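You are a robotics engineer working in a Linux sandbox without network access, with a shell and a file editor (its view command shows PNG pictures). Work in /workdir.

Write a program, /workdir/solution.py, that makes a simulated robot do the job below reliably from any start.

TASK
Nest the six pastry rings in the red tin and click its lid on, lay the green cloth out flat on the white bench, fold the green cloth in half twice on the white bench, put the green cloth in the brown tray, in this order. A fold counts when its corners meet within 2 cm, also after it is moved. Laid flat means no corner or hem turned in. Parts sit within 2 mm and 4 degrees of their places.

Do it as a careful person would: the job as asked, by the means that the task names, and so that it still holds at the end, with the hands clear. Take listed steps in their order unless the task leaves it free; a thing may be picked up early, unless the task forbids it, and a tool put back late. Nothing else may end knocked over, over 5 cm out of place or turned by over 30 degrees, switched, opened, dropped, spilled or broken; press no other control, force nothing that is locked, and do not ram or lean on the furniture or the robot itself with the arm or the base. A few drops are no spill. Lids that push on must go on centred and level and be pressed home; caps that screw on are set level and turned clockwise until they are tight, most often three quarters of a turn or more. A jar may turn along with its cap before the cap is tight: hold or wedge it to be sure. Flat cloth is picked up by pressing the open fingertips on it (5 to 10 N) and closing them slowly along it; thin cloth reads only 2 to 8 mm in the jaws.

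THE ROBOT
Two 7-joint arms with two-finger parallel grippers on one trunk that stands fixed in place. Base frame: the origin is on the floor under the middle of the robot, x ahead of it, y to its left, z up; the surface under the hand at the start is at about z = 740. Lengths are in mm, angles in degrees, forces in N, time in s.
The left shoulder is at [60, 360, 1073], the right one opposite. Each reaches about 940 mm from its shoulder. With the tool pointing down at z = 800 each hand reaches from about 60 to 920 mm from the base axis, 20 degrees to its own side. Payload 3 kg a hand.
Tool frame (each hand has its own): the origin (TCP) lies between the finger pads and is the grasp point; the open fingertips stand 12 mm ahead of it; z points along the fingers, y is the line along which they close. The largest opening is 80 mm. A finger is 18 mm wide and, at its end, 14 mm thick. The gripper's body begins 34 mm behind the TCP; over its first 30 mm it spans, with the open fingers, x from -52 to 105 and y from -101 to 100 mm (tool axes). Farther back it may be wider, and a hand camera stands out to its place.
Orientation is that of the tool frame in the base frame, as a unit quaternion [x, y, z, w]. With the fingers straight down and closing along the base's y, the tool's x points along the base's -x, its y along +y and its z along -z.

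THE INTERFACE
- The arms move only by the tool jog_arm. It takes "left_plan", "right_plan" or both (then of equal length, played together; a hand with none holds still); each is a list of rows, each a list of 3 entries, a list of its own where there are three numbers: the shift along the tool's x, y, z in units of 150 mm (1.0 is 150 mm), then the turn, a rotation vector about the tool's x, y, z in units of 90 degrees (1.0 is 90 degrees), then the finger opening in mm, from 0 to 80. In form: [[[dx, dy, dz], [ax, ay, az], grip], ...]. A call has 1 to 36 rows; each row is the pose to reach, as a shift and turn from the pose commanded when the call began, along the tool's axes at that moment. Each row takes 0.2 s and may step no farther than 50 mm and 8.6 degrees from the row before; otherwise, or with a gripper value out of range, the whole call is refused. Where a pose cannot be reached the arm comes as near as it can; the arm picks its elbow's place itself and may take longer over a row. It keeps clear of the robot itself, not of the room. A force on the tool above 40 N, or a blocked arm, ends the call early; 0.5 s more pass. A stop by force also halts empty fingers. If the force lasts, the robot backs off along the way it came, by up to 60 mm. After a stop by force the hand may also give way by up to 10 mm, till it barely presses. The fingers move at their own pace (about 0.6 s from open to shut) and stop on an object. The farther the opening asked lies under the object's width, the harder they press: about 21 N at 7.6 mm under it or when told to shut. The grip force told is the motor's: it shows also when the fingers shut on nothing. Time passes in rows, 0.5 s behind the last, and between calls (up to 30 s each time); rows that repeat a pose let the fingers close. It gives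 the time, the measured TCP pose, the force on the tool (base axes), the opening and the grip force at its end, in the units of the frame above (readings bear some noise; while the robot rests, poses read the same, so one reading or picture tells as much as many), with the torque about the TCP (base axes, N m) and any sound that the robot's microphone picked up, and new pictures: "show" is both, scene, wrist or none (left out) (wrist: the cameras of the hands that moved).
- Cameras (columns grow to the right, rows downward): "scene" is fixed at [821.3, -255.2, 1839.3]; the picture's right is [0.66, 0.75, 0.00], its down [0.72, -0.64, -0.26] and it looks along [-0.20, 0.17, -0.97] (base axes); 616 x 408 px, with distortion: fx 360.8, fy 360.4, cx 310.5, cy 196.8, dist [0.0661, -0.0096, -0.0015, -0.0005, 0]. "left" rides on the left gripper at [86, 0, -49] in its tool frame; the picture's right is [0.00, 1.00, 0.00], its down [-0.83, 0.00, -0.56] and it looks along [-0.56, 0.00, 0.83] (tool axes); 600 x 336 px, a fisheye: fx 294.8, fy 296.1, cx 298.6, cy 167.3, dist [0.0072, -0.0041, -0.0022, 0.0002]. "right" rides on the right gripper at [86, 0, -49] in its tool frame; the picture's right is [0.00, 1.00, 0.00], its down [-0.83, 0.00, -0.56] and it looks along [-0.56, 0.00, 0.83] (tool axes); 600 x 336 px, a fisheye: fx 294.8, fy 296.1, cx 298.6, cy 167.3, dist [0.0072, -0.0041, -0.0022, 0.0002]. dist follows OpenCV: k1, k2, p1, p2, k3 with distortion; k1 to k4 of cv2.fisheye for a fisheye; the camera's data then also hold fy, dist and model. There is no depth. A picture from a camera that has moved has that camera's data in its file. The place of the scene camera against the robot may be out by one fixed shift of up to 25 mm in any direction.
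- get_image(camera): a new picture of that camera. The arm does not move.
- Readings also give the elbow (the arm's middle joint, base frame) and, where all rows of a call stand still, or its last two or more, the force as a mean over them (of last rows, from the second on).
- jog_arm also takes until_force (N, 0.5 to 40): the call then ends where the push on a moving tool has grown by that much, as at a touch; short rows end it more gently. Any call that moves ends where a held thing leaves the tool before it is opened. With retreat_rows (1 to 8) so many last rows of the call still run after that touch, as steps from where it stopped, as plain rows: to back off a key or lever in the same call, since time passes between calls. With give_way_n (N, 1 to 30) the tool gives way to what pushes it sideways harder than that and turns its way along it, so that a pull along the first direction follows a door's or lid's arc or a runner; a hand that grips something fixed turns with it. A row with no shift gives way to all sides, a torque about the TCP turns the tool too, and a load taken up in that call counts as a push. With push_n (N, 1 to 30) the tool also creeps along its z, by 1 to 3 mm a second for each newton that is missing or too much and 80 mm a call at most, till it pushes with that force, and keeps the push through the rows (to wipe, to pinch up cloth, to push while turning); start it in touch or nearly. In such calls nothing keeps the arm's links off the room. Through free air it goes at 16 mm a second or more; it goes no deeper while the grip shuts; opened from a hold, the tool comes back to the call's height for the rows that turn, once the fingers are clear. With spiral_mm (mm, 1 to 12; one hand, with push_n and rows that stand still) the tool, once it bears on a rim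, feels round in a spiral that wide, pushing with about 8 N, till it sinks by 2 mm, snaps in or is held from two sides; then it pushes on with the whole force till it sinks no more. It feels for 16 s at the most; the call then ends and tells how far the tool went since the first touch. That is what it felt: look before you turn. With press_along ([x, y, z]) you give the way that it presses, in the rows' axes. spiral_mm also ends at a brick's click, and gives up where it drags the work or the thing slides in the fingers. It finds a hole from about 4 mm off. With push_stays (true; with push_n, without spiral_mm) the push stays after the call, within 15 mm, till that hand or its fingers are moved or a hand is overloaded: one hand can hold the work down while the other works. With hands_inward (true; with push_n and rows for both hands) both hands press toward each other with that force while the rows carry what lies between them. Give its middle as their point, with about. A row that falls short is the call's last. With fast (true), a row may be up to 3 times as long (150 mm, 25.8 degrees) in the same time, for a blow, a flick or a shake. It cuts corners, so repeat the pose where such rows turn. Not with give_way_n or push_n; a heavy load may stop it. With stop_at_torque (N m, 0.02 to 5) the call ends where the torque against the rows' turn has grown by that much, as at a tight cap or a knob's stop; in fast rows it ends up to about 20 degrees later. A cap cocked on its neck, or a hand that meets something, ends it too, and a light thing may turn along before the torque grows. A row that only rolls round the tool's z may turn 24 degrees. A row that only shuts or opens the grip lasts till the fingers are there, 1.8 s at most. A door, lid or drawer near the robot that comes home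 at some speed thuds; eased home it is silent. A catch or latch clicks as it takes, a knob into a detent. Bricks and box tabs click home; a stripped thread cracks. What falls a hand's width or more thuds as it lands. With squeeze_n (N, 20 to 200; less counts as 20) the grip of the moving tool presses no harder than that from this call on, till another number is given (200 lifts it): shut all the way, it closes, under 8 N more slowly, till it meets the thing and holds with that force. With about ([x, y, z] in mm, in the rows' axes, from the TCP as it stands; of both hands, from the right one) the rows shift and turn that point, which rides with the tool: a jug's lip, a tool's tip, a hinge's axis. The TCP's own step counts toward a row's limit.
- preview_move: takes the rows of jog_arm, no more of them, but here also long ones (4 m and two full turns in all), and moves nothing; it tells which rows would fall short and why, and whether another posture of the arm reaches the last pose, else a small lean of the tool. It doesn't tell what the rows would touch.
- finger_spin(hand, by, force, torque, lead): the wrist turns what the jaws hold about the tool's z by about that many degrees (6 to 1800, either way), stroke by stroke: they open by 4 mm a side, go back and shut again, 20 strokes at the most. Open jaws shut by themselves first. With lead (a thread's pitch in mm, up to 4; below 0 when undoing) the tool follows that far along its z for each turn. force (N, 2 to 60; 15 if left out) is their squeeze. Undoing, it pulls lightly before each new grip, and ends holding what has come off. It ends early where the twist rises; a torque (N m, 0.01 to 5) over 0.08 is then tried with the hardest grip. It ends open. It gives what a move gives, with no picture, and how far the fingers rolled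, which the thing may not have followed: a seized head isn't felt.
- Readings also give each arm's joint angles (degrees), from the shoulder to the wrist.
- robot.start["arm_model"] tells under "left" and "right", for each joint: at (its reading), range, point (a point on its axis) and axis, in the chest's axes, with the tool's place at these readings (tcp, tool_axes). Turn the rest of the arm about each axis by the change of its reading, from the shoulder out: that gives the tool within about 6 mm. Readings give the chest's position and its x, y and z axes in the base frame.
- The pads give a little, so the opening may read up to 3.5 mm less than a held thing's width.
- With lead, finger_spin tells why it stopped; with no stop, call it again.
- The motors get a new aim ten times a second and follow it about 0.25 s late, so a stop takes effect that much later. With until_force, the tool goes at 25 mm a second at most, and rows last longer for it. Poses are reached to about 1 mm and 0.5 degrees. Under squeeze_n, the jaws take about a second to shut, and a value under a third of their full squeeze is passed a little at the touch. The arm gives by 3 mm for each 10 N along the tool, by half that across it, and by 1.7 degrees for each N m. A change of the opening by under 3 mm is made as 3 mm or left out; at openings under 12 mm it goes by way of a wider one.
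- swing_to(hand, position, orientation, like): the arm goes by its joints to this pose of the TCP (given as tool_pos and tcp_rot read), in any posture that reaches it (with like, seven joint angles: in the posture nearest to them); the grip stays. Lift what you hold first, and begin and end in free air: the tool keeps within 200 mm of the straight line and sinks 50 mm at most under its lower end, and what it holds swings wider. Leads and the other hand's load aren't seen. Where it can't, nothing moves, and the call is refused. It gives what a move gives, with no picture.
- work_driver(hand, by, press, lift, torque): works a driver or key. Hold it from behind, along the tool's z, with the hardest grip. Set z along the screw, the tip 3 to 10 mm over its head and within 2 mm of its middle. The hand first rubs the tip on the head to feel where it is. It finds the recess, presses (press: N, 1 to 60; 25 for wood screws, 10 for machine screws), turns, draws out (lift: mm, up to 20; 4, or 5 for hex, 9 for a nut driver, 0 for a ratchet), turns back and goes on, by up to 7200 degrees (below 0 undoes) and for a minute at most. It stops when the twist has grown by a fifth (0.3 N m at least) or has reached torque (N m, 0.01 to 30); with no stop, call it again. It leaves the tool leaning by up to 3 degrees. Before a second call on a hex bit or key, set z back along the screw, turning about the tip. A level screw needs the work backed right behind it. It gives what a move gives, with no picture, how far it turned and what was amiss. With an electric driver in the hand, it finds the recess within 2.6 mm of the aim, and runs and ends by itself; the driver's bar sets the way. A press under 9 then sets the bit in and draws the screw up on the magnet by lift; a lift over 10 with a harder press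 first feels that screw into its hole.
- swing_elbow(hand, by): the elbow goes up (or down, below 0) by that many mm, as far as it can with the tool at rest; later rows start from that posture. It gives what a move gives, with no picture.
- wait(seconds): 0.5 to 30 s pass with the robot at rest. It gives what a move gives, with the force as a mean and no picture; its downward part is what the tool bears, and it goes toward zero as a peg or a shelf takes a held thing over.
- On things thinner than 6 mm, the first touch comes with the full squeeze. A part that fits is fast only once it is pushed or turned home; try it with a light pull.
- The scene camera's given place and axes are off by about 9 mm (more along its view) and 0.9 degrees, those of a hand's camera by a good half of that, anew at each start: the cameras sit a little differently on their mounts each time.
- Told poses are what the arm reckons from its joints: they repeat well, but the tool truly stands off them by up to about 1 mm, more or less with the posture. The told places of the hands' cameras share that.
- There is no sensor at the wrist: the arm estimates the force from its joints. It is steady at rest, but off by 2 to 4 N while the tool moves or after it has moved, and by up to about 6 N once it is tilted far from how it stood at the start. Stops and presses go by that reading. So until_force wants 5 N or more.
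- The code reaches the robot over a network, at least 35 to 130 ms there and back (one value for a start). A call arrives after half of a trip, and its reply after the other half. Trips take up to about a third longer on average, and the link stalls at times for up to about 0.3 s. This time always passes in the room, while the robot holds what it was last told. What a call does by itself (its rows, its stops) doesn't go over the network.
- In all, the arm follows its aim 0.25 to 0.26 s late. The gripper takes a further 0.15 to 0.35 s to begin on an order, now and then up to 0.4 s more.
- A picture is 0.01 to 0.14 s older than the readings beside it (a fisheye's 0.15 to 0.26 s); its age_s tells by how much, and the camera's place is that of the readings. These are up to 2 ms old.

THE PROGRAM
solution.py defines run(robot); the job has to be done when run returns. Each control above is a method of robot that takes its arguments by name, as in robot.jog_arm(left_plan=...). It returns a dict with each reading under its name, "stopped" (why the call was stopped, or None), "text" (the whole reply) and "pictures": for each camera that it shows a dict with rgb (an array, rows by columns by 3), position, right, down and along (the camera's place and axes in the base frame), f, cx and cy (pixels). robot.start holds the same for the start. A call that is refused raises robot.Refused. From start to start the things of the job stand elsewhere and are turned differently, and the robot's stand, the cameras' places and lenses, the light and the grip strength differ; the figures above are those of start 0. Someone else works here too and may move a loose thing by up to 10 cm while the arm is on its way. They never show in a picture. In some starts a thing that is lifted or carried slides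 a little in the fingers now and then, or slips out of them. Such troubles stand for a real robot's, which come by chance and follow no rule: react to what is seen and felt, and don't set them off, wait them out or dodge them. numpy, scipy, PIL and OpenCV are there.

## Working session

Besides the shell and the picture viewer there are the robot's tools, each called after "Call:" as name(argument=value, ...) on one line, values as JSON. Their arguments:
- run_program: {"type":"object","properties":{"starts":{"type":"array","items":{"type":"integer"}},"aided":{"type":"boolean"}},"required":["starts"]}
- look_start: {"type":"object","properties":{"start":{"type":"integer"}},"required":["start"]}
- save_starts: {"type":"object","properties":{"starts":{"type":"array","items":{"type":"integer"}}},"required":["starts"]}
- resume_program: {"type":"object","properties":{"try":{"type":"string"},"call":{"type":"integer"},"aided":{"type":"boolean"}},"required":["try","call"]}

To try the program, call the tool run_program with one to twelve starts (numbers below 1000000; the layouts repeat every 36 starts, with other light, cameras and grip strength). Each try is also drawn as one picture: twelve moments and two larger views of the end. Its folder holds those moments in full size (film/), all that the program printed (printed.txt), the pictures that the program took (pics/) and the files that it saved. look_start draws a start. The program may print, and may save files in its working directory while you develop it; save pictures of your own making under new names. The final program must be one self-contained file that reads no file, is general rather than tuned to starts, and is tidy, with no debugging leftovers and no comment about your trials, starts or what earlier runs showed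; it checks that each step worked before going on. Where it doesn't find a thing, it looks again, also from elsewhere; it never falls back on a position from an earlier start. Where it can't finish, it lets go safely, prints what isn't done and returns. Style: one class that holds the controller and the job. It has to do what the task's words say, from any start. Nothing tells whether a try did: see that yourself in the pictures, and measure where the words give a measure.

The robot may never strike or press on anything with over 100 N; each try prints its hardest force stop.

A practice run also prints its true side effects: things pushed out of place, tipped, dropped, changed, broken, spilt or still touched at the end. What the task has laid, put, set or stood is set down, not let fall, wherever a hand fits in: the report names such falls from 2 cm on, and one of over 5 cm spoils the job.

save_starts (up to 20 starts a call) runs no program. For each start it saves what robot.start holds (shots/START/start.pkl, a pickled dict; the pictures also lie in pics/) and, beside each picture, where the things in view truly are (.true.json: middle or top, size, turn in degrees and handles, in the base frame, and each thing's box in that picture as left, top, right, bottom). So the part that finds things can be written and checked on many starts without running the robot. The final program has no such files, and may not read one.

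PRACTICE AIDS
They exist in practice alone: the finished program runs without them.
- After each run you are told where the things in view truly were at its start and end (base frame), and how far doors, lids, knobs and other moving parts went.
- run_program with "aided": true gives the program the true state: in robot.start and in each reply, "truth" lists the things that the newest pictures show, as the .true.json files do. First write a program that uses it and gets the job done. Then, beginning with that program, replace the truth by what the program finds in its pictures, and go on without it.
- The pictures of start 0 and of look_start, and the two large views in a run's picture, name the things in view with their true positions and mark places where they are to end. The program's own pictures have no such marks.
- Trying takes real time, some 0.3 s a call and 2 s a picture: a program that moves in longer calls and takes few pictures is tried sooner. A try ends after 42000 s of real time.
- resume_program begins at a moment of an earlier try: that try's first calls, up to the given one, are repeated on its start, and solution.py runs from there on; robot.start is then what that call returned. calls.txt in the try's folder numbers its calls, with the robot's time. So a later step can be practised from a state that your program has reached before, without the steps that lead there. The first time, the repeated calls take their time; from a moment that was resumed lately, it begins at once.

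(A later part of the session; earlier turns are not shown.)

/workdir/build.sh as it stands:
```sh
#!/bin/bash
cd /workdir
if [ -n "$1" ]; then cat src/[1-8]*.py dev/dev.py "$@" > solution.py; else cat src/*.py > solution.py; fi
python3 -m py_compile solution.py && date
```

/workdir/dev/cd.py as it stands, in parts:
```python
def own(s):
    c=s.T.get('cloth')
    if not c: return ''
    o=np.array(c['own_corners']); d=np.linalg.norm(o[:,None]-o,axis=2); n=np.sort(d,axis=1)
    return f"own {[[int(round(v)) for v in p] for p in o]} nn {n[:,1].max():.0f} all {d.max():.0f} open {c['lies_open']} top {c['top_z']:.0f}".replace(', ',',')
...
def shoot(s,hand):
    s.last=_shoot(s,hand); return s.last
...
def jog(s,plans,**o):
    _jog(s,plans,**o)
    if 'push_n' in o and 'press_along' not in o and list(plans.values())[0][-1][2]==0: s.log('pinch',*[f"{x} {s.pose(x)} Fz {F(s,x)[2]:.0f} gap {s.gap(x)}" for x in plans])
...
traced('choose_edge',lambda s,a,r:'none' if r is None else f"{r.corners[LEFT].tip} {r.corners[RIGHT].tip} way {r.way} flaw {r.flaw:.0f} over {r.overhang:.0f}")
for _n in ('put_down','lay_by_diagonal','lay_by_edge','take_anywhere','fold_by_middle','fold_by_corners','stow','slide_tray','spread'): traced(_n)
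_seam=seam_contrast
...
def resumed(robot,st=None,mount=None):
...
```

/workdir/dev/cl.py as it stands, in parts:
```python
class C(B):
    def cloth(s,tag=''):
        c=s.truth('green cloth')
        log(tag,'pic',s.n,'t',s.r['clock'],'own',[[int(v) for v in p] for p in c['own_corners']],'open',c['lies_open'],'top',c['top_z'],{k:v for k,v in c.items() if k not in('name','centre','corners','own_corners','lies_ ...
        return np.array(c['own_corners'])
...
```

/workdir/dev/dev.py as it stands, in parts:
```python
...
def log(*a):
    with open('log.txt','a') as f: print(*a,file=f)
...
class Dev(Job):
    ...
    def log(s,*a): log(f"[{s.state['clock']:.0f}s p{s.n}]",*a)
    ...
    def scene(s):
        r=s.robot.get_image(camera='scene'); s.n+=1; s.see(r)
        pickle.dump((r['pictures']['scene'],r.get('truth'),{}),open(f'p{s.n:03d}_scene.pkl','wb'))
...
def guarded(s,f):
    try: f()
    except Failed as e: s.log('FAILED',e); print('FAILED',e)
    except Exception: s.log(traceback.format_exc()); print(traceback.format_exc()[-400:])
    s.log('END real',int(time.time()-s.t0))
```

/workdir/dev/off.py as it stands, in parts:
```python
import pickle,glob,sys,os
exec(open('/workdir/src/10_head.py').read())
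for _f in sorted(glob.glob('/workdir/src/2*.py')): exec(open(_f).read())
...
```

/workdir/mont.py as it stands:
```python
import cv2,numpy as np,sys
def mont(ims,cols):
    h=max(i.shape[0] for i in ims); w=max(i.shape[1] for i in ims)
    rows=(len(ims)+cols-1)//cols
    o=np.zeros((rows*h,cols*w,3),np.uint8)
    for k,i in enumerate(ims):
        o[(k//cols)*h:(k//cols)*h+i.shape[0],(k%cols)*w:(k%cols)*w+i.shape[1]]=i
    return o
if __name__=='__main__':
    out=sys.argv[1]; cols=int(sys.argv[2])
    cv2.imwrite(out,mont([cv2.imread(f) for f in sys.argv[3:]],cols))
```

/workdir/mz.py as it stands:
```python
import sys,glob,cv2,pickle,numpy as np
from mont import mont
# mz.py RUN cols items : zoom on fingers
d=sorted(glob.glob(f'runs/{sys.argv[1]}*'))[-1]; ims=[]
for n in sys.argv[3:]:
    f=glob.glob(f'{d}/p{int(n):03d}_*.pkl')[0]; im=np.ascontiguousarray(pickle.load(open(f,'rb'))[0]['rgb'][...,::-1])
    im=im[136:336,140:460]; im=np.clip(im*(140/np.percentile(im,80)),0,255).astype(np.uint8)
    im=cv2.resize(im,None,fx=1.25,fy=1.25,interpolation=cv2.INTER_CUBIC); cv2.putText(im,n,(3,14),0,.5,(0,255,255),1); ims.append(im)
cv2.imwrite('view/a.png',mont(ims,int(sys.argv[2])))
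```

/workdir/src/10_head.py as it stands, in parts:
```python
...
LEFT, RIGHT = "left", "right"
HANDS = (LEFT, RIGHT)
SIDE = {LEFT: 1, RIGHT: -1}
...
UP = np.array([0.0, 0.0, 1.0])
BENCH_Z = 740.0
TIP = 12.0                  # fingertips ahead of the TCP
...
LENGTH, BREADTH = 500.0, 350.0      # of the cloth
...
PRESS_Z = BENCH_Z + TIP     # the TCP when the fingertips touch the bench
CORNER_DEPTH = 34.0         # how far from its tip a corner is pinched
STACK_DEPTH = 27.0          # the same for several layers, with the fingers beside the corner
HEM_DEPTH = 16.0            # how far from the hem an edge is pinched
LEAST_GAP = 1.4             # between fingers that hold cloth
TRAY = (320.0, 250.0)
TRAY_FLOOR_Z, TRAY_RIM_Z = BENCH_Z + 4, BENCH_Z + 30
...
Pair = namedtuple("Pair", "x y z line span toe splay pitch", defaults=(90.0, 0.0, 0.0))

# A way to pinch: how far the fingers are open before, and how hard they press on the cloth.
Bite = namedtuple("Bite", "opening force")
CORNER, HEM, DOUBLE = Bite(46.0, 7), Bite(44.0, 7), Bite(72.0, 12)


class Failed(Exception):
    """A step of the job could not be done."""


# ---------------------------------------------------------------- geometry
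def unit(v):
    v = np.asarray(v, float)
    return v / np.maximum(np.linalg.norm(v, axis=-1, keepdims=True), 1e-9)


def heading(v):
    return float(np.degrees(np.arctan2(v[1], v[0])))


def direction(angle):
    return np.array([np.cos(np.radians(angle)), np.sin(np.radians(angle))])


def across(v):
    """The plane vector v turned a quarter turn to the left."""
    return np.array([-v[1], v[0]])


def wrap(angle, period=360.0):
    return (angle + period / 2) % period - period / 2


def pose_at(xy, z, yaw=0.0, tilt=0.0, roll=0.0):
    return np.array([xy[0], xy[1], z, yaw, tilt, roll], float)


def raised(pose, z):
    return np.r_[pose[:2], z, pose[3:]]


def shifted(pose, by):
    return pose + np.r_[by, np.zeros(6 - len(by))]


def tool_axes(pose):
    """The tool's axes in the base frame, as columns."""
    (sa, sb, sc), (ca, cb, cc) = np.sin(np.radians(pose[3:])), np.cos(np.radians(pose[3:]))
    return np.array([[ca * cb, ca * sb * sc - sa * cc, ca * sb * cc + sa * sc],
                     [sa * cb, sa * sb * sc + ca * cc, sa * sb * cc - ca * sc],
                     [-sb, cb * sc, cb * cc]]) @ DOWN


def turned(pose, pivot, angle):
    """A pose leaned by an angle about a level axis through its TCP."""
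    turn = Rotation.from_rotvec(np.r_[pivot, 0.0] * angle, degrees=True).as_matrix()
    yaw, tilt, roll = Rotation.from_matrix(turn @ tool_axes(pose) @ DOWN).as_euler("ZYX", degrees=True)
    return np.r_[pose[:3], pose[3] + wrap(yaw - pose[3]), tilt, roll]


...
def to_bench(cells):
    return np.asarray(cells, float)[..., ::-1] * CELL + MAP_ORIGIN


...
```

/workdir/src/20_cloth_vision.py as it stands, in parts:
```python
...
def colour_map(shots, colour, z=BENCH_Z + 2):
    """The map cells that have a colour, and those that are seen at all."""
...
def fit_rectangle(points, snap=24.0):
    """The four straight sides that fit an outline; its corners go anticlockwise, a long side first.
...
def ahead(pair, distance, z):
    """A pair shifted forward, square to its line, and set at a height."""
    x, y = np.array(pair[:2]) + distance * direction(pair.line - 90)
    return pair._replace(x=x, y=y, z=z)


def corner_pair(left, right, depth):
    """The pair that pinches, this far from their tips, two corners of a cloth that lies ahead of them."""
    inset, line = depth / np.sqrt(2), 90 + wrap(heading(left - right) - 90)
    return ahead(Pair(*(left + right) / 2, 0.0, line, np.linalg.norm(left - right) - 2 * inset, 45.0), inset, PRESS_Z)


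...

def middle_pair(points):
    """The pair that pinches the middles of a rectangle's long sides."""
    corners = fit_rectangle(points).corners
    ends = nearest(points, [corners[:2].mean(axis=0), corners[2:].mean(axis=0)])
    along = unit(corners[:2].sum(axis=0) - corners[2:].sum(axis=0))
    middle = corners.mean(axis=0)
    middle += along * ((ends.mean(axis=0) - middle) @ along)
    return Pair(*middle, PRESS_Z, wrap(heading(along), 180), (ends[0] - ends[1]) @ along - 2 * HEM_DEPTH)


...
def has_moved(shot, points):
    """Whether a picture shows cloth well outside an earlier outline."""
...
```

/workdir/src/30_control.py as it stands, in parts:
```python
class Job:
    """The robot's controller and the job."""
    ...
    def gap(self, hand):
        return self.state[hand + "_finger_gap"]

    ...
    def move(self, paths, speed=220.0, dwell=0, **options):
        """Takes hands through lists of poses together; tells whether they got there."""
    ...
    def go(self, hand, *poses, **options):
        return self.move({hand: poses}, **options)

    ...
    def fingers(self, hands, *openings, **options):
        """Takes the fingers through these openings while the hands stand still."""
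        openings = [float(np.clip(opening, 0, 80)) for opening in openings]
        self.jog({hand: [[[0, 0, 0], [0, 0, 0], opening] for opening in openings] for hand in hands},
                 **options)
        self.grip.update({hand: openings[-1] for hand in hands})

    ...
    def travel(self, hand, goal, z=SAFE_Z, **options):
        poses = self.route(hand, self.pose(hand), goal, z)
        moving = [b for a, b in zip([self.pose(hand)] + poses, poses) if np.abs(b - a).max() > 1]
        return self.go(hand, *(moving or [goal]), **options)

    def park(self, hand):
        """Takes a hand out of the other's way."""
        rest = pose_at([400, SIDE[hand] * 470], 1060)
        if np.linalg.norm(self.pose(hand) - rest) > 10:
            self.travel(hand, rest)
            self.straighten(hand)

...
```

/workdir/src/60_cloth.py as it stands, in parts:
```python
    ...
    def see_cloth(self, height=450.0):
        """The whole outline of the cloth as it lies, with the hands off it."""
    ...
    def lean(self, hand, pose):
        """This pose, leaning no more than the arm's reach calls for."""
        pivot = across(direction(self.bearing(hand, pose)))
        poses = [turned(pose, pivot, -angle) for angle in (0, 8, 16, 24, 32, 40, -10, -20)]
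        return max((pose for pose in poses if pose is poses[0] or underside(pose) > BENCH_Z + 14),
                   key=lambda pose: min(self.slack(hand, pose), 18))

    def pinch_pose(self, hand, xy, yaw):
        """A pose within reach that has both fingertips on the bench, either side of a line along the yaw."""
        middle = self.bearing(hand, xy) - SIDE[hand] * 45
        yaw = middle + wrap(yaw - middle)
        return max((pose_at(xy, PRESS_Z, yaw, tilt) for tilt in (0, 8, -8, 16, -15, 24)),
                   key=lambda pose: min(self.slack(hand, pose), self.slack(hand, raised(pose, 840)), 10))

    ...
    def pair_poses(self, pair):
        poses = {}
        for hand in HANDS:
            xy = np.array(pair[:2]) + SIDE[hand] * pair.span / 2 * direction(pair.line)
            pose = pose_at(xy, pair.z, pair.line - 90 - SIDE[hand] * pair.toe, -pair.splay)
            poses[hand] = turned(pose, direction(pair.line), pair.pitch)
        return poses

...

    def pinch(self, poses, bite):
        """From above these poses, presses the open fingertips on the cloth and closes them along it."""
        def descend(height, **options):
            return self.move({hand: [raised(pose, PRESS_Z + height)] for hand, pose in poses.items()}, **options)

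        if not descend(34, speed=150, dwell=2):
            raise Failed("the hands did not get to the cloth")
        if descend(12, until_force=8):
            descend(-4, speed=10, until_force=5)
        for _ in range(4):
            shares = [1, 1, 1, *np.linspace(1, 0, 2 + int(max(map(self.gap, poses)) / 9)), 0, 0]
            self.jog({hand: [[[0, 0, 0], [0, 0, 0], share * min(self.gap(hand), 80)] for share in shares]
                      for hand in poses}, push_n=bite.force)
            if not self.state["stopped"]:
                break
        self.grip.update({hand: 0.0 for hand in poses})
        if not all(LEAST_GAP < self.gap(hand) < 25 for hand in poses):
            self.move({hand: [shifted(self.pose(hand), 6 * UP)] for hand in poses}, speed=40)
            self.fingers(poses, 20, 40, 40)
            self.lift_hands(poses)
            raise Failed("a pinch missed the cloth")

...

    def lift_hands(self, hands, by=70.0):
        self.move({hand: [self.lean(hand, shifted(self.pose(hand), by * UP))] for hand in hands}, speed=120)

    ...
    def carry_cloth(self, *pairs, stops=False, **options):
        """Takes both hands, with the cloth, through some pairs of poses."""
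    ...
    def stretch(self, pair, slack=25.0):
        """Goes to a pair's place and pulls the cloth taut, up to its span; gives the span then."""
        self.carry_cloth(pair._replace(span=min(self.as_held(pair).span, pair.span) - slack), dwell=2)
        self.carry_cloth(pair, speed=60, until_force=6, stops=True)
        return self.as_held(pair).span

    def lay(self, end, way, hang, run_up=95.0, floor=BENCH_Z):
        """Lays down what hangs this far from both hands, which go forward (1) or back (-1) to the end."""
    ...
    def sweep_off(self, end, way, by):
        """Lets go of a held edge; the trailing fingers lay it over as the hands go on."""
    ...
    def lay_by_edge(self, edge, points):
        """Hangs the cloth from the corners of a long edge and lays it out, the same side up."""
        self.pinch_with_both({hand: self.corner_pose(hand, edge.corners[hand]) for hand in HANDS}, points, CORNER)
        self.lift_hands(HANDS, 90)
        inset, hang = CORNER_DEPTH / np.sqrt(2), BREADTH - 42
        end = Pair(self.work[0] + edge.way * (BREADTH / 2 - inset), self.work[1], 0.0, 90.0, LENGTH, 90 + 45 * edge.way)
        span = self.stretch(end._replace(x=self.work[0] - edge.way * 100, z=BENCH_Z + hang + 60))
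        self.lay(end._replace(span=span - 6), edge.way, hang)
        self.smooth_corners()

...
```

View /workdir/view/a.png

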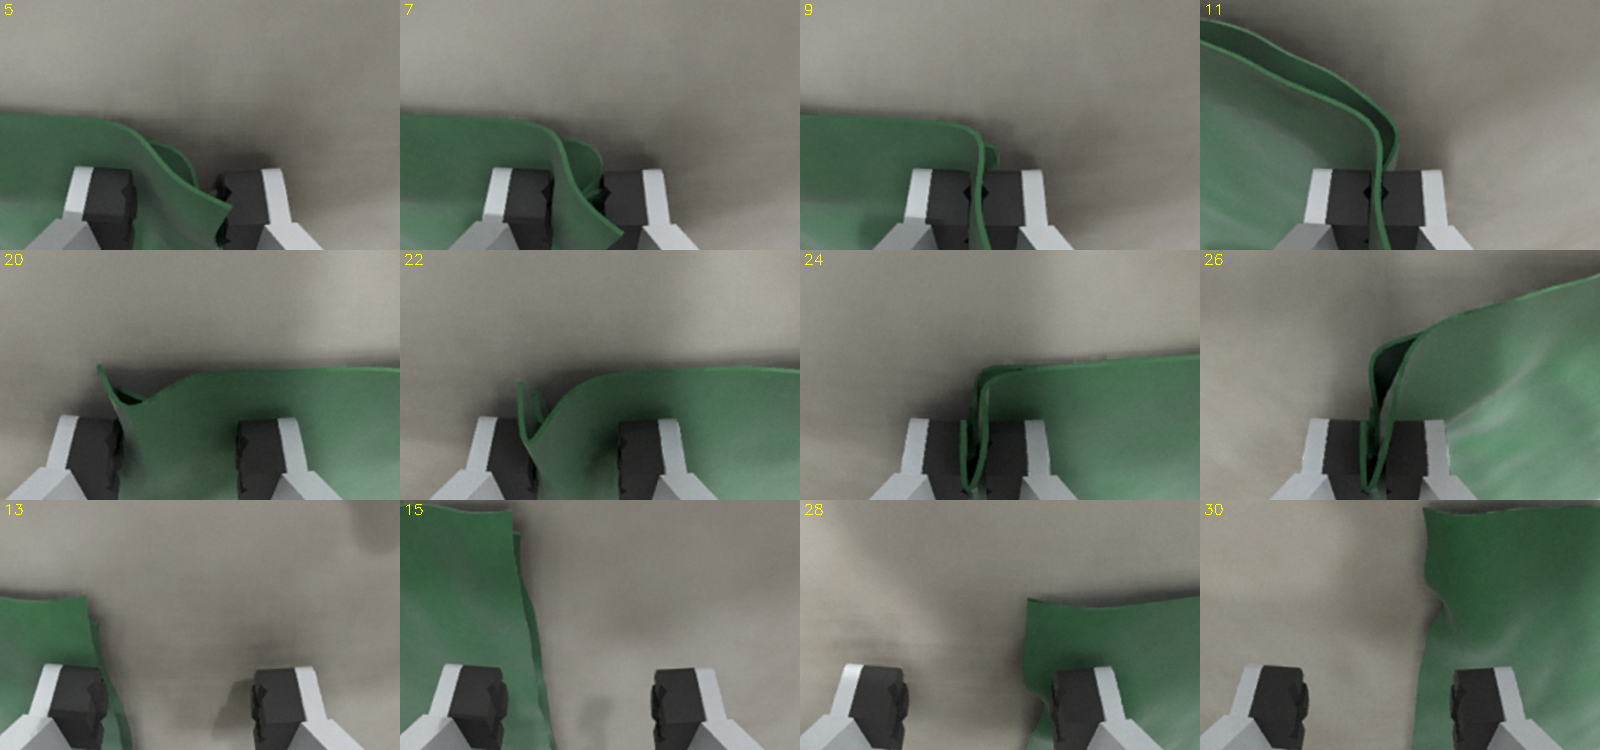

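```bash
cd /workdir
python3 - <<'E'
p='src/10_head.py'; t=open(p).read()
t=t.replace('''STACK_DEPTH = 27.0          # the same for several layers, with the fingers beside the corner
''','')
t=t.replace('''LEAST_GAP = 1.4 ''','''FLAP = 29.0                 # how much of the hem is turned up between the fingers in a scoop
FLAP_INSET = {LEFT: 24.0, RIGHT: 32.0}      # how far from the side edges that is done
LEAST_GAP = 1.4 ''')
t=t.replace('''# A way to pinch: how far the fingers are open before, and how hard they press on the cloth.
Bite = namedtuple("Bite", "opening force")
CORNER, HEM, DOUBLE = Bite(46.0, 7), Bite(44.0, 7), Bite(72.0, 12)''','''PINCH_OPENING = 46.0''')
t=t.replace('''PINCH_OPENING = 46.0


class''','''
class''').replace('''

\nclass Failed''','''\n\nclass Failed''')
t=t.replace('''CORNER_DEPTH = 34.0 ''','''PINCH_OPENING = 46.0
CORNER_DEPTH = 34.0 ''')
open(p,'w').write(t)

p='src/20_cloth_vision.py'; t=open(p).read()
a=t.index('def corner_pair'); b=t.index('def middle_pair')
t=t[:a]+'''def hem_pair(left, right):
    """The pair that holds up the flaps at two corners of a cloth that lies ahead of them."""
    along = unit(left - right)
    left, right = left - FLAP_INSET[LEFT] * along, right + FLAP_INSET[RIGHT] * along
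    hem = Pair(*(left + right) / 2, 0.0, 90 + wrap(heading(along) - 90), np.linalg.norm(left - right))
    return ahead(hem, FLAP - 2, PRESS_Z)


def end_pair(points, forward):
    """The pair that holds a rectangle by its rear side, as seen along a heading."""
    corners = fit_rectangle(points).corners
    rear = corners[np.argsort(corners @ direction(forward))[:2]]
    return hem_pair(*rear[np.argsort(rear @ direction(forward - 90))])


'''+t[b:]
open(p,'w').write(t)

p='src/60_cloth.py'; t=open(p).read()
a=t.index('    def pinch(self'); b=t.index('    def lift_hands')
t=t[:a]+'''    def pinch(self, poses, toward=None):
        """From above these poses, presses the open fingertips on the cloth and closes them along it.

        Given a level direction, the hands follow so that the fingers on that side stay where they are.
        """
        def descend(height, **options):
            return self.move({hand: [raised(pose, PRESS_Z + height)] for hand, pose in poses.items()}, **options)

        def closing(hand, shares):
            opening = min(self.gap(hand), 80)
            shift = np.r_[(0, 0) if toward is None else toward, 0] @ tool_axes(self.pose(hand)) * (opening - 4) / 300
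            return [[(shift * (1 - before)).tolist(), [0, 0, 0], share * opening]
                    for before, share in zip([1] + shares, shares)]

        if not descend(34, speed=150, dwell=2):
            raise Failed("the hands did not get to the cloth")
        if descend(12, until_force=8):
            descend(-4, speed=10, until_force=5)
        for _ in range(4):
            count = 2 + int(max(map(self.gap, poses)) / (9 if toward is None else 4))
            self.jog({hand: closing(hand, [1, 1, 1, *np.linspace(1, 0, count), 0, 0]) for hand in poses}, push_n=7.5)
            if not self.state["stopped"]:
                break
        self.grip.update({hand: 0.0 for hand in poses})
        if not all(LEAST_GAP < self.gap(hand) < 25 for hand in poses):
            self.move({hand: [shifted(self.pose(hand), 6 * UP)] for hand in poses}, speed=40)
            self.fingers(poses, 20, 40, 40)
            self.lift_hands(poses)
            raise Failed("a pinch missed the cloth")

    def pinch_with(self, hand, pose, clear=830.0):
        self.grip[hand] = PINCH_OPENING
        self.travel(hand, raised(pose, clear), z=clear)
        self.pinch({hand: pose})

    def pinch_with_both(self, poses, points, toward=None):
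        """Pinches with both hands the cloth that was seen with this outline, if it still lies so."""
        apart = 70 * unit((poses[LEFT] - poses[RIGHT])[:2])
        for hand in sorted(HANDS, key=lambda hand: SIDE[hand] * self.pose(hand)[1]):
            self.grip[hand] = PINCH_OPENING
            self.travel(hand, self.lean(hand, raised(shifted(poses[hand], SIDE[hand] * apart), 880)))
        self.move({hand: [raised(pose, 840)] for hand, pose in poses.items()}, dwell=2)
        if any(has_moved(self.shoot(hand), points) for hand in HANDS):
            raise Failed("the cloth has been moved")
        self.pinch(poses, toward)

'''+t[b:]
t=t.replace('for hand in HANDS}, points, CORNER)','for hand in HANDS}, points)')
open(p,'w').write(t)
E
cat > src/70_fold.py <<'E'

    # ------------------------------------------------------------ folding and stowing the cloth

    def fold_by_middle(self, points):
        """Lifts the flat cloth by its short middle line, so that it hangs in half, and lays it down so.

        It is laid aslant, for the hands to take its end without meeting each other.
        """
        grasp, hang, line = middle_pair(points), LENGTH / 2 - 5, 60.0
        self.pinch_with_both({hand: self.pinch_pose(hand, pose[:2], pose[3])
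                              for hand, pose in self.pair_poses(grasp).items()}, points)
        hanging = grasp._replace(z=BENCH_Z + hang + 40)
        self.carry_cloth(hanging, speed=120)
        span = self.stretch(hanging._replace(span=BREADTH - 20), slack=0)
        crease = [max(self.near_edge + 212, 600), 100] + (LENGTH / 4 - 12) * direction(line - 90)
        end = Pair(*crease, 0.0, line, span - 2, pitch=20)
        self.lay(end, 1, hang)
        self.sweep_off(end, 1, 35)

    def scoop(self, grasp, points):
        """Takes all layers by a hem: the forward fingers pin them, the others turn the hem up against these."""
        self.pinch_with_both(self.pair_poses(ahead(grasp, 2 - PINCH_OPENING / 2, PRESS_Z)), points,
                             toward=direction(grasp.line - 90))
        self.carry_cloth(ahead(grasp, 10, PRESS_Z + 60), speed=80, dwell=2)

    def lay_flap(self, end, floor):
        """Sets the held hem down on what lies at this height, and strokes its flap flat."""
        self.carry_cloth(ahead(end, 0, floor + TIP + 8.5), speed=40, dwell=1)
        for opening, distance, speed in ((20.0, 8, 15), (24.0, FLAP + 12, 40)):
            self.grip.update({hand: opening for hand in HANDS})
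            self.move({hand: [pose] for hand, pose in self.pair_poses(
                ahead(end, -distance, floor + TIP + 8.5)).items()}, speed=speed, dwell=1)
        self.lift_hands(HANDS)
        aside = 50 * direction(end.line)
        self.move({hand: [self.lean(hand, shifted(self.pose(hand), SIDE[hand] * aside))] for hand in HANDS})

    def free_corners(self, hem):
        """Where the hovering hands see the corners of the hem that lies on the bench about there."""
        tips = {}
        for hand, pose in self.pair_poses(hem._replace(toe=45)).items():
            cells = to_bench(np.argwhere(colour_map([self.shoot(hand)], "cloth", BENCH_Z + 3)[0])[:, ::-1])
            cells = cells[np.linalg.norm(cells - pose[:2], axis=1) < 120]
            if len(cells) < 50:
                raise Failed("the lower corners are not seen")
            depth = cells @ direction(pose[3])
            tips[hand] = cells[depth < depth.min() + 4].mean(axis=0) - 3 * direction(pose[3])
        return tips

    def fold_by_hem(self, points):
        """Hangs the halved cloth from one end, lays the other end down and brings the held one onto it."""
        grasp, hang = end_pair(points, 60.0), BREADTH - FLAP + TIP
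        self.scoop(grasp, points)
        self.carry_cloth(ahead(grasp, 160, BENCH_Z + hang + 45), speed=140)
        hem = Pair(max(self.near_edge + 120, 520), 90.0, 0.0, 90.0, grasp.span)
        self.carry_cloth(ahead(hem, -95, BENCH_Z + hang + 45), speed=180, dwell=4)
        self.carry_cloth(ahead(hem, -95, BENCH_Z + hang + 24), ahead(hem, 55, BENCH_Z + hang - 42),
                         ahead(hem, 150, BENCH_Z + hang - 165), speed=120, dwell=1)
        self.carry_cloth(ahead(hem, 110, BENCH_Z + 150), ahead(hem, 60, BENCH_Z + 105), speed=100, dwell=3)
        tips = self.free_corners(hem)
        end = ahead(hem_pair(tips[LEFT], tips[RIGHT])._replace(span=grasp.span), 5, 0.0)
        self.carry_cloth(ahead(end, 20, BENCH_Z + 75), ahead(end, 4, BENCH_Z + 40), speed=60)
        self.cloth = np.array(ahead(end, BREADTH / 4 - FLAP, 0)[:2])
        self.lay_flap(end, BENCH_Z + 6)

    def stow(self, points):
        """Takes the folded cloth by its open edge and lays it in the tray."""
        grasp, hang = end_pair(points, 0.0)._replace(pitch=self.stow_pitch), BREADTH / 2 - FLAP + TIP
        self.scoop(grasp, points)
        self.carry_cloth(ahead(grasp, 90, TRAY_RIM_Z + hang + 30)._replace(pitch=0), speed=120)
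        end = ahead(Pair(*self.tray.middle, 0.0, self.tray.axis + 180, grasp.span), FLAP - BREADTH / 4 + 10, 0.0)
        self.lay(end, -1, hang, run_up=22, floor=TRAY_FLOOR_Z + 6)
        self.lay_flap(end, TRAY_FLOOR_Z + 6)
E
sed -i "s/'fold_by_corners'/'fold_by_hem','scoop'/" dev/cd.py
cat > dev/c4.py <<'E'
FLAP=31.
_cc=Job.carry_cloth
def cc(s,*a,**k):
    _cc(s,*a,**k); s.shoot(LEFT)
Job.carry_cloth=cc
def exp(s):
    s.verbose=1
    p=s.see_cloth(380)
    s.fold_by_hem(p)
    p=s.see_cloth(300); s.log('MARK fold2')
    g=end_pair(p,0.); log(g, {h:tool_axes(q)[:,2] for h,q in s.pair_poses(g._replace(pitch=8)).items()})
def run(robot):
    s=resumed(robot,27); guarded(s,lambda:exp(s))
E
./build.sh dev/cd.py dev/c4.py; sed -n 52,72p src/10_head.py
```

```text
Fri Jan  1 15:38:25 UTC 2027
    "teal": (168, 205, 0.25), "pink": (322, 352, 0.22), "orange": (11, 29, 0.42),
    "yellow": (33, 58, 0.30), "green": (95, 134, 0.20), "purple": (245, 290, 0.20),
    "red": (350, 370, 0.36), "brown": (0, 34, 0.19), "cloth": (115, 166, 0.17),
}
# Colour, radius and height of the round things; for the tin, of its red band.
ROUND = {
    "teal": ("teal", 11.4, 30.0), "pink": ("pink", 14.8, 30.0),
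    "orange": ("orange", 18.3, 30.0), "yellow": ("yellow", 21.8, 30.0),
    "green": ("green", 25.3, 30.0), "purple": ("purple", 28.8, 30.0),
    "lid": ("red", 36.4, 28.4), "tin": ("red", 36.1, 10.3),
}
RINGS = ("teal", "pink", "orange", "yellow", "green", "purple")

# Both hands at once: their middle, the heading of the line from the right hand to the left,
# their distance, how far each is turned toward the other, how far each leans toward its camera,
# and how far both lean about the line.
Pair = namedtuple("Pair", "x y z line span toe splay pitch", defaults=(90.0, 0.0, 0.0))

class Failed(Exception):
    """A step of the job could not be done."""
```

Call:
resume_program(try="031_start27", call=367, aided=true)

```text
start 27: the program ran to its end; ended at 723 s after 44 calls; force stops 0; side effects: none; picture: runs/045_start27/film.png
truly, at the start (base frame, mm): red tin middle [520.0, 266.0, 750.0], turned -20.0 degrees; purple pastry ring middle [623.0, 287.0, 755.0], turned 5.0 degrees; green pastry ring middle [376.0, 263.0, 755.0], turned -68.0 degrees; yellow pastry ring middle [446.0, 399.0, 755.0], turned -130.0 degrees; orange pastry ring middle [666.0, 416.0, 755.0], turned 42.0 degrees; pink pastry ring middle [537.0, 479.0, 755.0], turned 57.0 degrees; teal pastry ring middle [602.0, 146.0, 755.0], turned 48.0 degrees; red tin lid middle [747.0, 204.0, 764.0], turned -171.0 degrees; green cloth middle [585.0, -75.0, 760.0], its own corners [[497.0, 20.0, 741.0], [618.0, -23.0, 741.0], [642.0, -65.0, 760.0], [501.0, -171.0, 742.0]], 22% lying open; white bench top [660.0, -10.0, 740.0], turned -90.0 degrees; shift tray top [520.0, -410.0, 744.0], turned -90.0 degrees; brown tray middle [520.0, -410.0, 755.0], turned -90.0 degrees
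truly, at the end (base frame, mm): red tin middle [523.0, 465.0, 750.0], turned -26.0 degrees; red tin lid middle [523.0, 465.0, 774.0], turned -176.0 degrees; green cloth middle [517.0, 18.0, 751.0], its own corners [[488.0, -11.0, 741.0], [533.0, -19.0, 755.0], [441.0, 180.0, 741.0], [479.0, 207.0, 741.0]], 30% lying open; white bench top [660.0, -10.0, 740.0], turned -90.0 degrees; shift tray top [520.0, -410.0, 744.0], turned -90.0 degrees
```

```bash
cd /workdir && tail -n +7 runs/045_start27/log.txt | cut -c1-165;  ls runs/045_start27/*.pkl | grep -v scene | xargs -n1 basename | tr '\n' ' '; tail -2 runs/045_start27/calls.txt | cut -c1-100
```

```text
[688s p5] pinch left [441.   21.8 755.5 -31.8  -0.    0.3] Fz 8 gap 2.6 right [607.2 -80.2 754.7 148.5  -0.3  -0.3] Fz 7 gap 3.7
[689s p6]   carry [528.6 -20.  812.  148.4 195.7] gaps 2.6 2.6 own [[597,311,742],[420,8,741],[423,42,797],[583,310,742]] nn 66 all 351 open 0.49 top 811 [7,25,29,13
[689s p7] scoop 
[693s p8]   carry [ 607.2  107.8 1116.   148.4  195.7] gaps 2.6 2.6 own [[628,106,743],[685,45,870],[503,169,1104],[516,183,776]] nn 321 all 387 open 0.09 top 1117 [
[697s p10]   carry [ 425.    90.  1116.    90.   195.7] gaps 2.6 2.6 own [[498,-16,742],[417,-11,872],[422,212,1104],[431,205,775]] nn 322 all 435 open 0.09 top 1117
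[701s p12]   carry [670.   90.  906.   90.  195.7] gaps 2.6 2.6 own [[499,-11,741],[548,-14,760],[668,211,895],[475,203,741]] nn 247 all 319 open 0.35 top 907 [-2,27
[704s p14]   carry [580.   90.  845.   90.  195.7] gaps 2.6 2.6 own [[499,-11,741],[548,-12,759],[578,214,833],[475,204,741]] nn 138 all 256 open 0.33 top 846 [-2,22
[704s p17] free_corners {'left': array([480.1, 203.9]), 'right': array([420.8, -76. ])} own [[499,-11,741],[548,-12,759],[578,214,833],[475,204,741]] nn 138 all 256 
[708s p18]   carry [488.5  60.  780.   78.  195.7] gaps 2.6 2.6 own [[499,-11,741],[545,-16,756],[512,181,768],[475,204,741]] nn 51 all 231 open 0.26 top 785 [3,26,1
[710s p20]   carry [484.6  60.8 766.5  78.  195.7] gaps 2.6 2.6 own [[499,-11,741],[543,-17,756],[508,182,756],[475,204,741]] nn 47 all 232 open 0.26 top 782 [5,27,1
[716s p21] fold_by_hem 
[723s p22] cloth_outline area 53 (410,-83 a68 b13) (584,-102 a99 b4) (598,211 a83 b4) (486,205 a144 b8) (439,186 a93 b3)
      mid [504.9  54. ] ax 85 L [313.5 267.6] B [160.9 186.4] rough 22 blunt 7
      own [[488,-11,741],[533,-19,755],[441,180,741],[479,207,741]] nn 48 all 233 open 0.3 top 781
[723s p22] MARK fold2
Pair(x=np.float64(448.17797152844327), y=np.float64(53.148383357888186), z=752.0, line=81.27238787067961, span=np.float64(211.6348239501073), toe=90.0, splay=0.0, pi
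[723s p22] END real 315
p002_right.pkl p003_right.pkl p004_left.pkl p005_right.pkl p007_left.pkl p009_left.pkl p011_left.pkl p013_left.pkl p015_left.pkl p016_left.pkl p017_right.pkl p019_left.pkl p021_left.pkl p022_right.pkl 410 723.0 s jog_arm
411 723.1 s get_image
```

```bash
cd /workdir
cat > dev/c4.py <<'E'
def oc(s): s.scene(); return np.array(s.T['cloth']['own_corners'])
def pinned(s,hands,way,gaps,force):
    plans={}
    for h in hands:
        g0=s.gap(h); v=np.r_[way,0]@tool_axes(s.pose(h))
        plans[h]=[[(v*(g0-max(l,4))/300).tolist(),[0,0,0],float(o)] for o,l in zip(gaps,[g0]+list(gaps[:-1]))]
        s.grip[h]=float(gaps[-1])
    s.jog(plans,push_n=force)
def scoop(s,xy,fw,yaw,vB,pitch,force=8,op=46.):
    h=LEFT; pics=[]
    a=turned(pose_at(xy+(vB-op/2)*fw,PRESS_Z,yaw),across(fw),-pitch); s.grip[h]=op
    ax=tool_axes(a); y=ax[:,1]*np.sign(ax[:2,1]@fw); assert pitch==0 or y[2]*pitch>0
    a[:2]-=TIP*ax[:2,2]
    s.travel(h,raised(a,785),z=800,dwell=2)
    s.go(h,raised(a,PRESS_Z+14),until_force=8); s.go(h,raised(a,PRESS_Z-4),speed=10,until_force=5)
    s.fingers([h],op,op,op,op,push_n=force); zs=[s.pose(h)[2]]
    for g in (vB-8,vB-19,0):
        pinned(s,[h],fw,[*np.linspace(s.gap(h),g,2+int((s.gap(h)-g)/4))[1:],g,g],force); zs.append(s.pose(h)[2]); pics.append(s.shoot(h).n)
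    g0=s.gap(h); p=s.pose(h); s.go(h,shifted(p,np.r_[5*fw,45]),speed=80,dwell=2); pics.append(s.shoot(h).n)
    s.scene(); log('SCOOP',vB,pitch,force,'z',np.array(zs),'gap',g0,s.gap(h),pics,own(s))
    s.go(h,shifted(p,np.r_[0,0,6]),speed=60,dwell=1)
    s.grip[h]=20.; s.go(h,shifted(p,np.r_[-8*fw,6]),speed=15,dwell=2)
    s.grip[h]=30.; s.go(h,shifted(p,np.r_[-(vB+12)*fw,6]),speed=40,dwell=1)
    s.go(h,shifted(s.pose(h),45*UP),dwell=2)
def exp(s):
    s.park(RIGHT); ax=direction(59); d=direction(149)
    scoop(s,np.array([404,10.])-28*d,ax,-31,31,7)
    for k,(vB,pitch,force) in zip((300,220,140),((31,7,8),(31,0,16),(36,7,8))):
        o=oc(s); e=o[2,:2]+(o[3,:2]-o[2,:2])*k/350
        scoop(s,e,-d,-121,vB,pitch,force)
def run(robot):
    s=resumed(robot,27); guarded(s,lambda:exp(s))
E
./build.sh dev/cd.py dev/c4.py
```

```text
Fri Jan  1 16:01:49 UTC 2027
```

Call:
resume_program(try="031_start27", call=367, aided=true)

```text
start 27: the program ran to its end; ended at 758 s after 73 calls; force stops 2, the hardest at 42 N; side effects: none; picture: runs/046_start27/film.png
truly, at the start (base frame, mm): red tin middle [520.0, 266.0, 750.0], turned -20.0 degrees; purple pastry ring middle [623.0, 287.0, 755.0], turned 5.0 degrees; green pastry ring middle [376.0, 263.0, 755.0], turned -68.0 degrees; yellow pastry ring middle [446.0, 399.0, 755.0], turned -130.0 degrees; orange pastry ring middle [666.0, 416.0, 755.0], turned 42.0 degrees; pink pastry ring middle [537.0, 479.0, 755.0], turned 57.0 degrees; teal pastry ring middle [602.0, 146.0, 755.0], turned 48.0 degrees; red tin lid middle [747.0, 204.0, 764.0], turned -171.0 degrees; green cloth middle [585.0, -75.0, 760.0], its own corners [[497.0, 20.0, 741.0], [618.0, -23.0, 741.0], [642.0, -65.0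, 760.0], [501.0, -171.0, 742.0]], 22% lying open; white bench top [660.0, -10.0, 740.0], turned -90.0 degrees; shift tray top [520.0, -410.0, 744.0], turned -90.0 degrees; brown tray middle [520.0, -410.0, 755.0], turned -90.0 degrees
truly, at the end (base frame, mm): red tin middle [523.0, 465.0, 750.0], turned -26.0 degrees; red tin lid middle [523.0, 465.0, 774.0], turned -176.0 degrees; green cloth middle [600.0, 112.0, 743.0], its own corners [[603.0, 320.0, 743.0], [416.0, 28.0, 741.0], [400.0, 41.0, 743.0], [581.0, 316.0, 741.0]], 49% lying open; white bench top [660.0, -10.0, 740.0], turned -90.0 degrees; shift tray top [520.0, -410.0, 744.0], turned -90.0 degrees; brown tray middle [520.0, -410.0, 755.0], turned -90.0 degrees
```

```bash
cd /workdir && grep -v 'pinch left' runs/046_start27/log.txt | cut -c1-200; python3 mz.py 046 4 2 3 4 5 8 9 10 11 14 15 16 17 20 21 22 23
```

```text
SCOOP 31 7 8 z [757.1 755.7 755.3 755.2] gap 2.9 2.9 [2, 3, 4, 5] own [[598,315,742],[419,21,741],[429,34,795],[583,315,743]] nn 56 all 344 open 0.49 top 800
[702s p7]   ! stopped in row 4 (left hand): the force on the tool passed its limit at 42 N (the readings are from after the stop); the commanded pose is now the measured one
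[704s p8]   ! stopped in row 5 (left hand): the force on the tool passed its limit at 42 N (the readings are from after the stop); the commanded pose is now the measured one
SCOOP 31 7 8 z [757.  756.2 755.3 755.1] gap 2.4 2.4 [8, 9, 10, 11] own [[604,319,743],[417,24,741],[403,26,744],[585,301,778]] nn 44 all 355 open 0.5 top 795
[726s p14]   ! stopped in row 4 (left hand): the held thing left the tool; the commanded pose is now the measured one
SCOOP 31 0 16 z [754.3 754.4 755.2 754.7] gap 2.4 2.0 [14, 15, 16, 17] own [[602,320,742],[417,28,741],[405,38,747],[577,310,741]] nn 27 all 346 open 0.49 top 794
SCOOP 36 7 8 z [756.6 755.9 755.3 754.8] gap 2.2 2.2 [20, 21, 22, 23] own [[602,320,743],[416,29,741],[414,56,743],[580,316,741]] nn 27 all 345 open 0.48 top 801
[758s p24] END real 452
```

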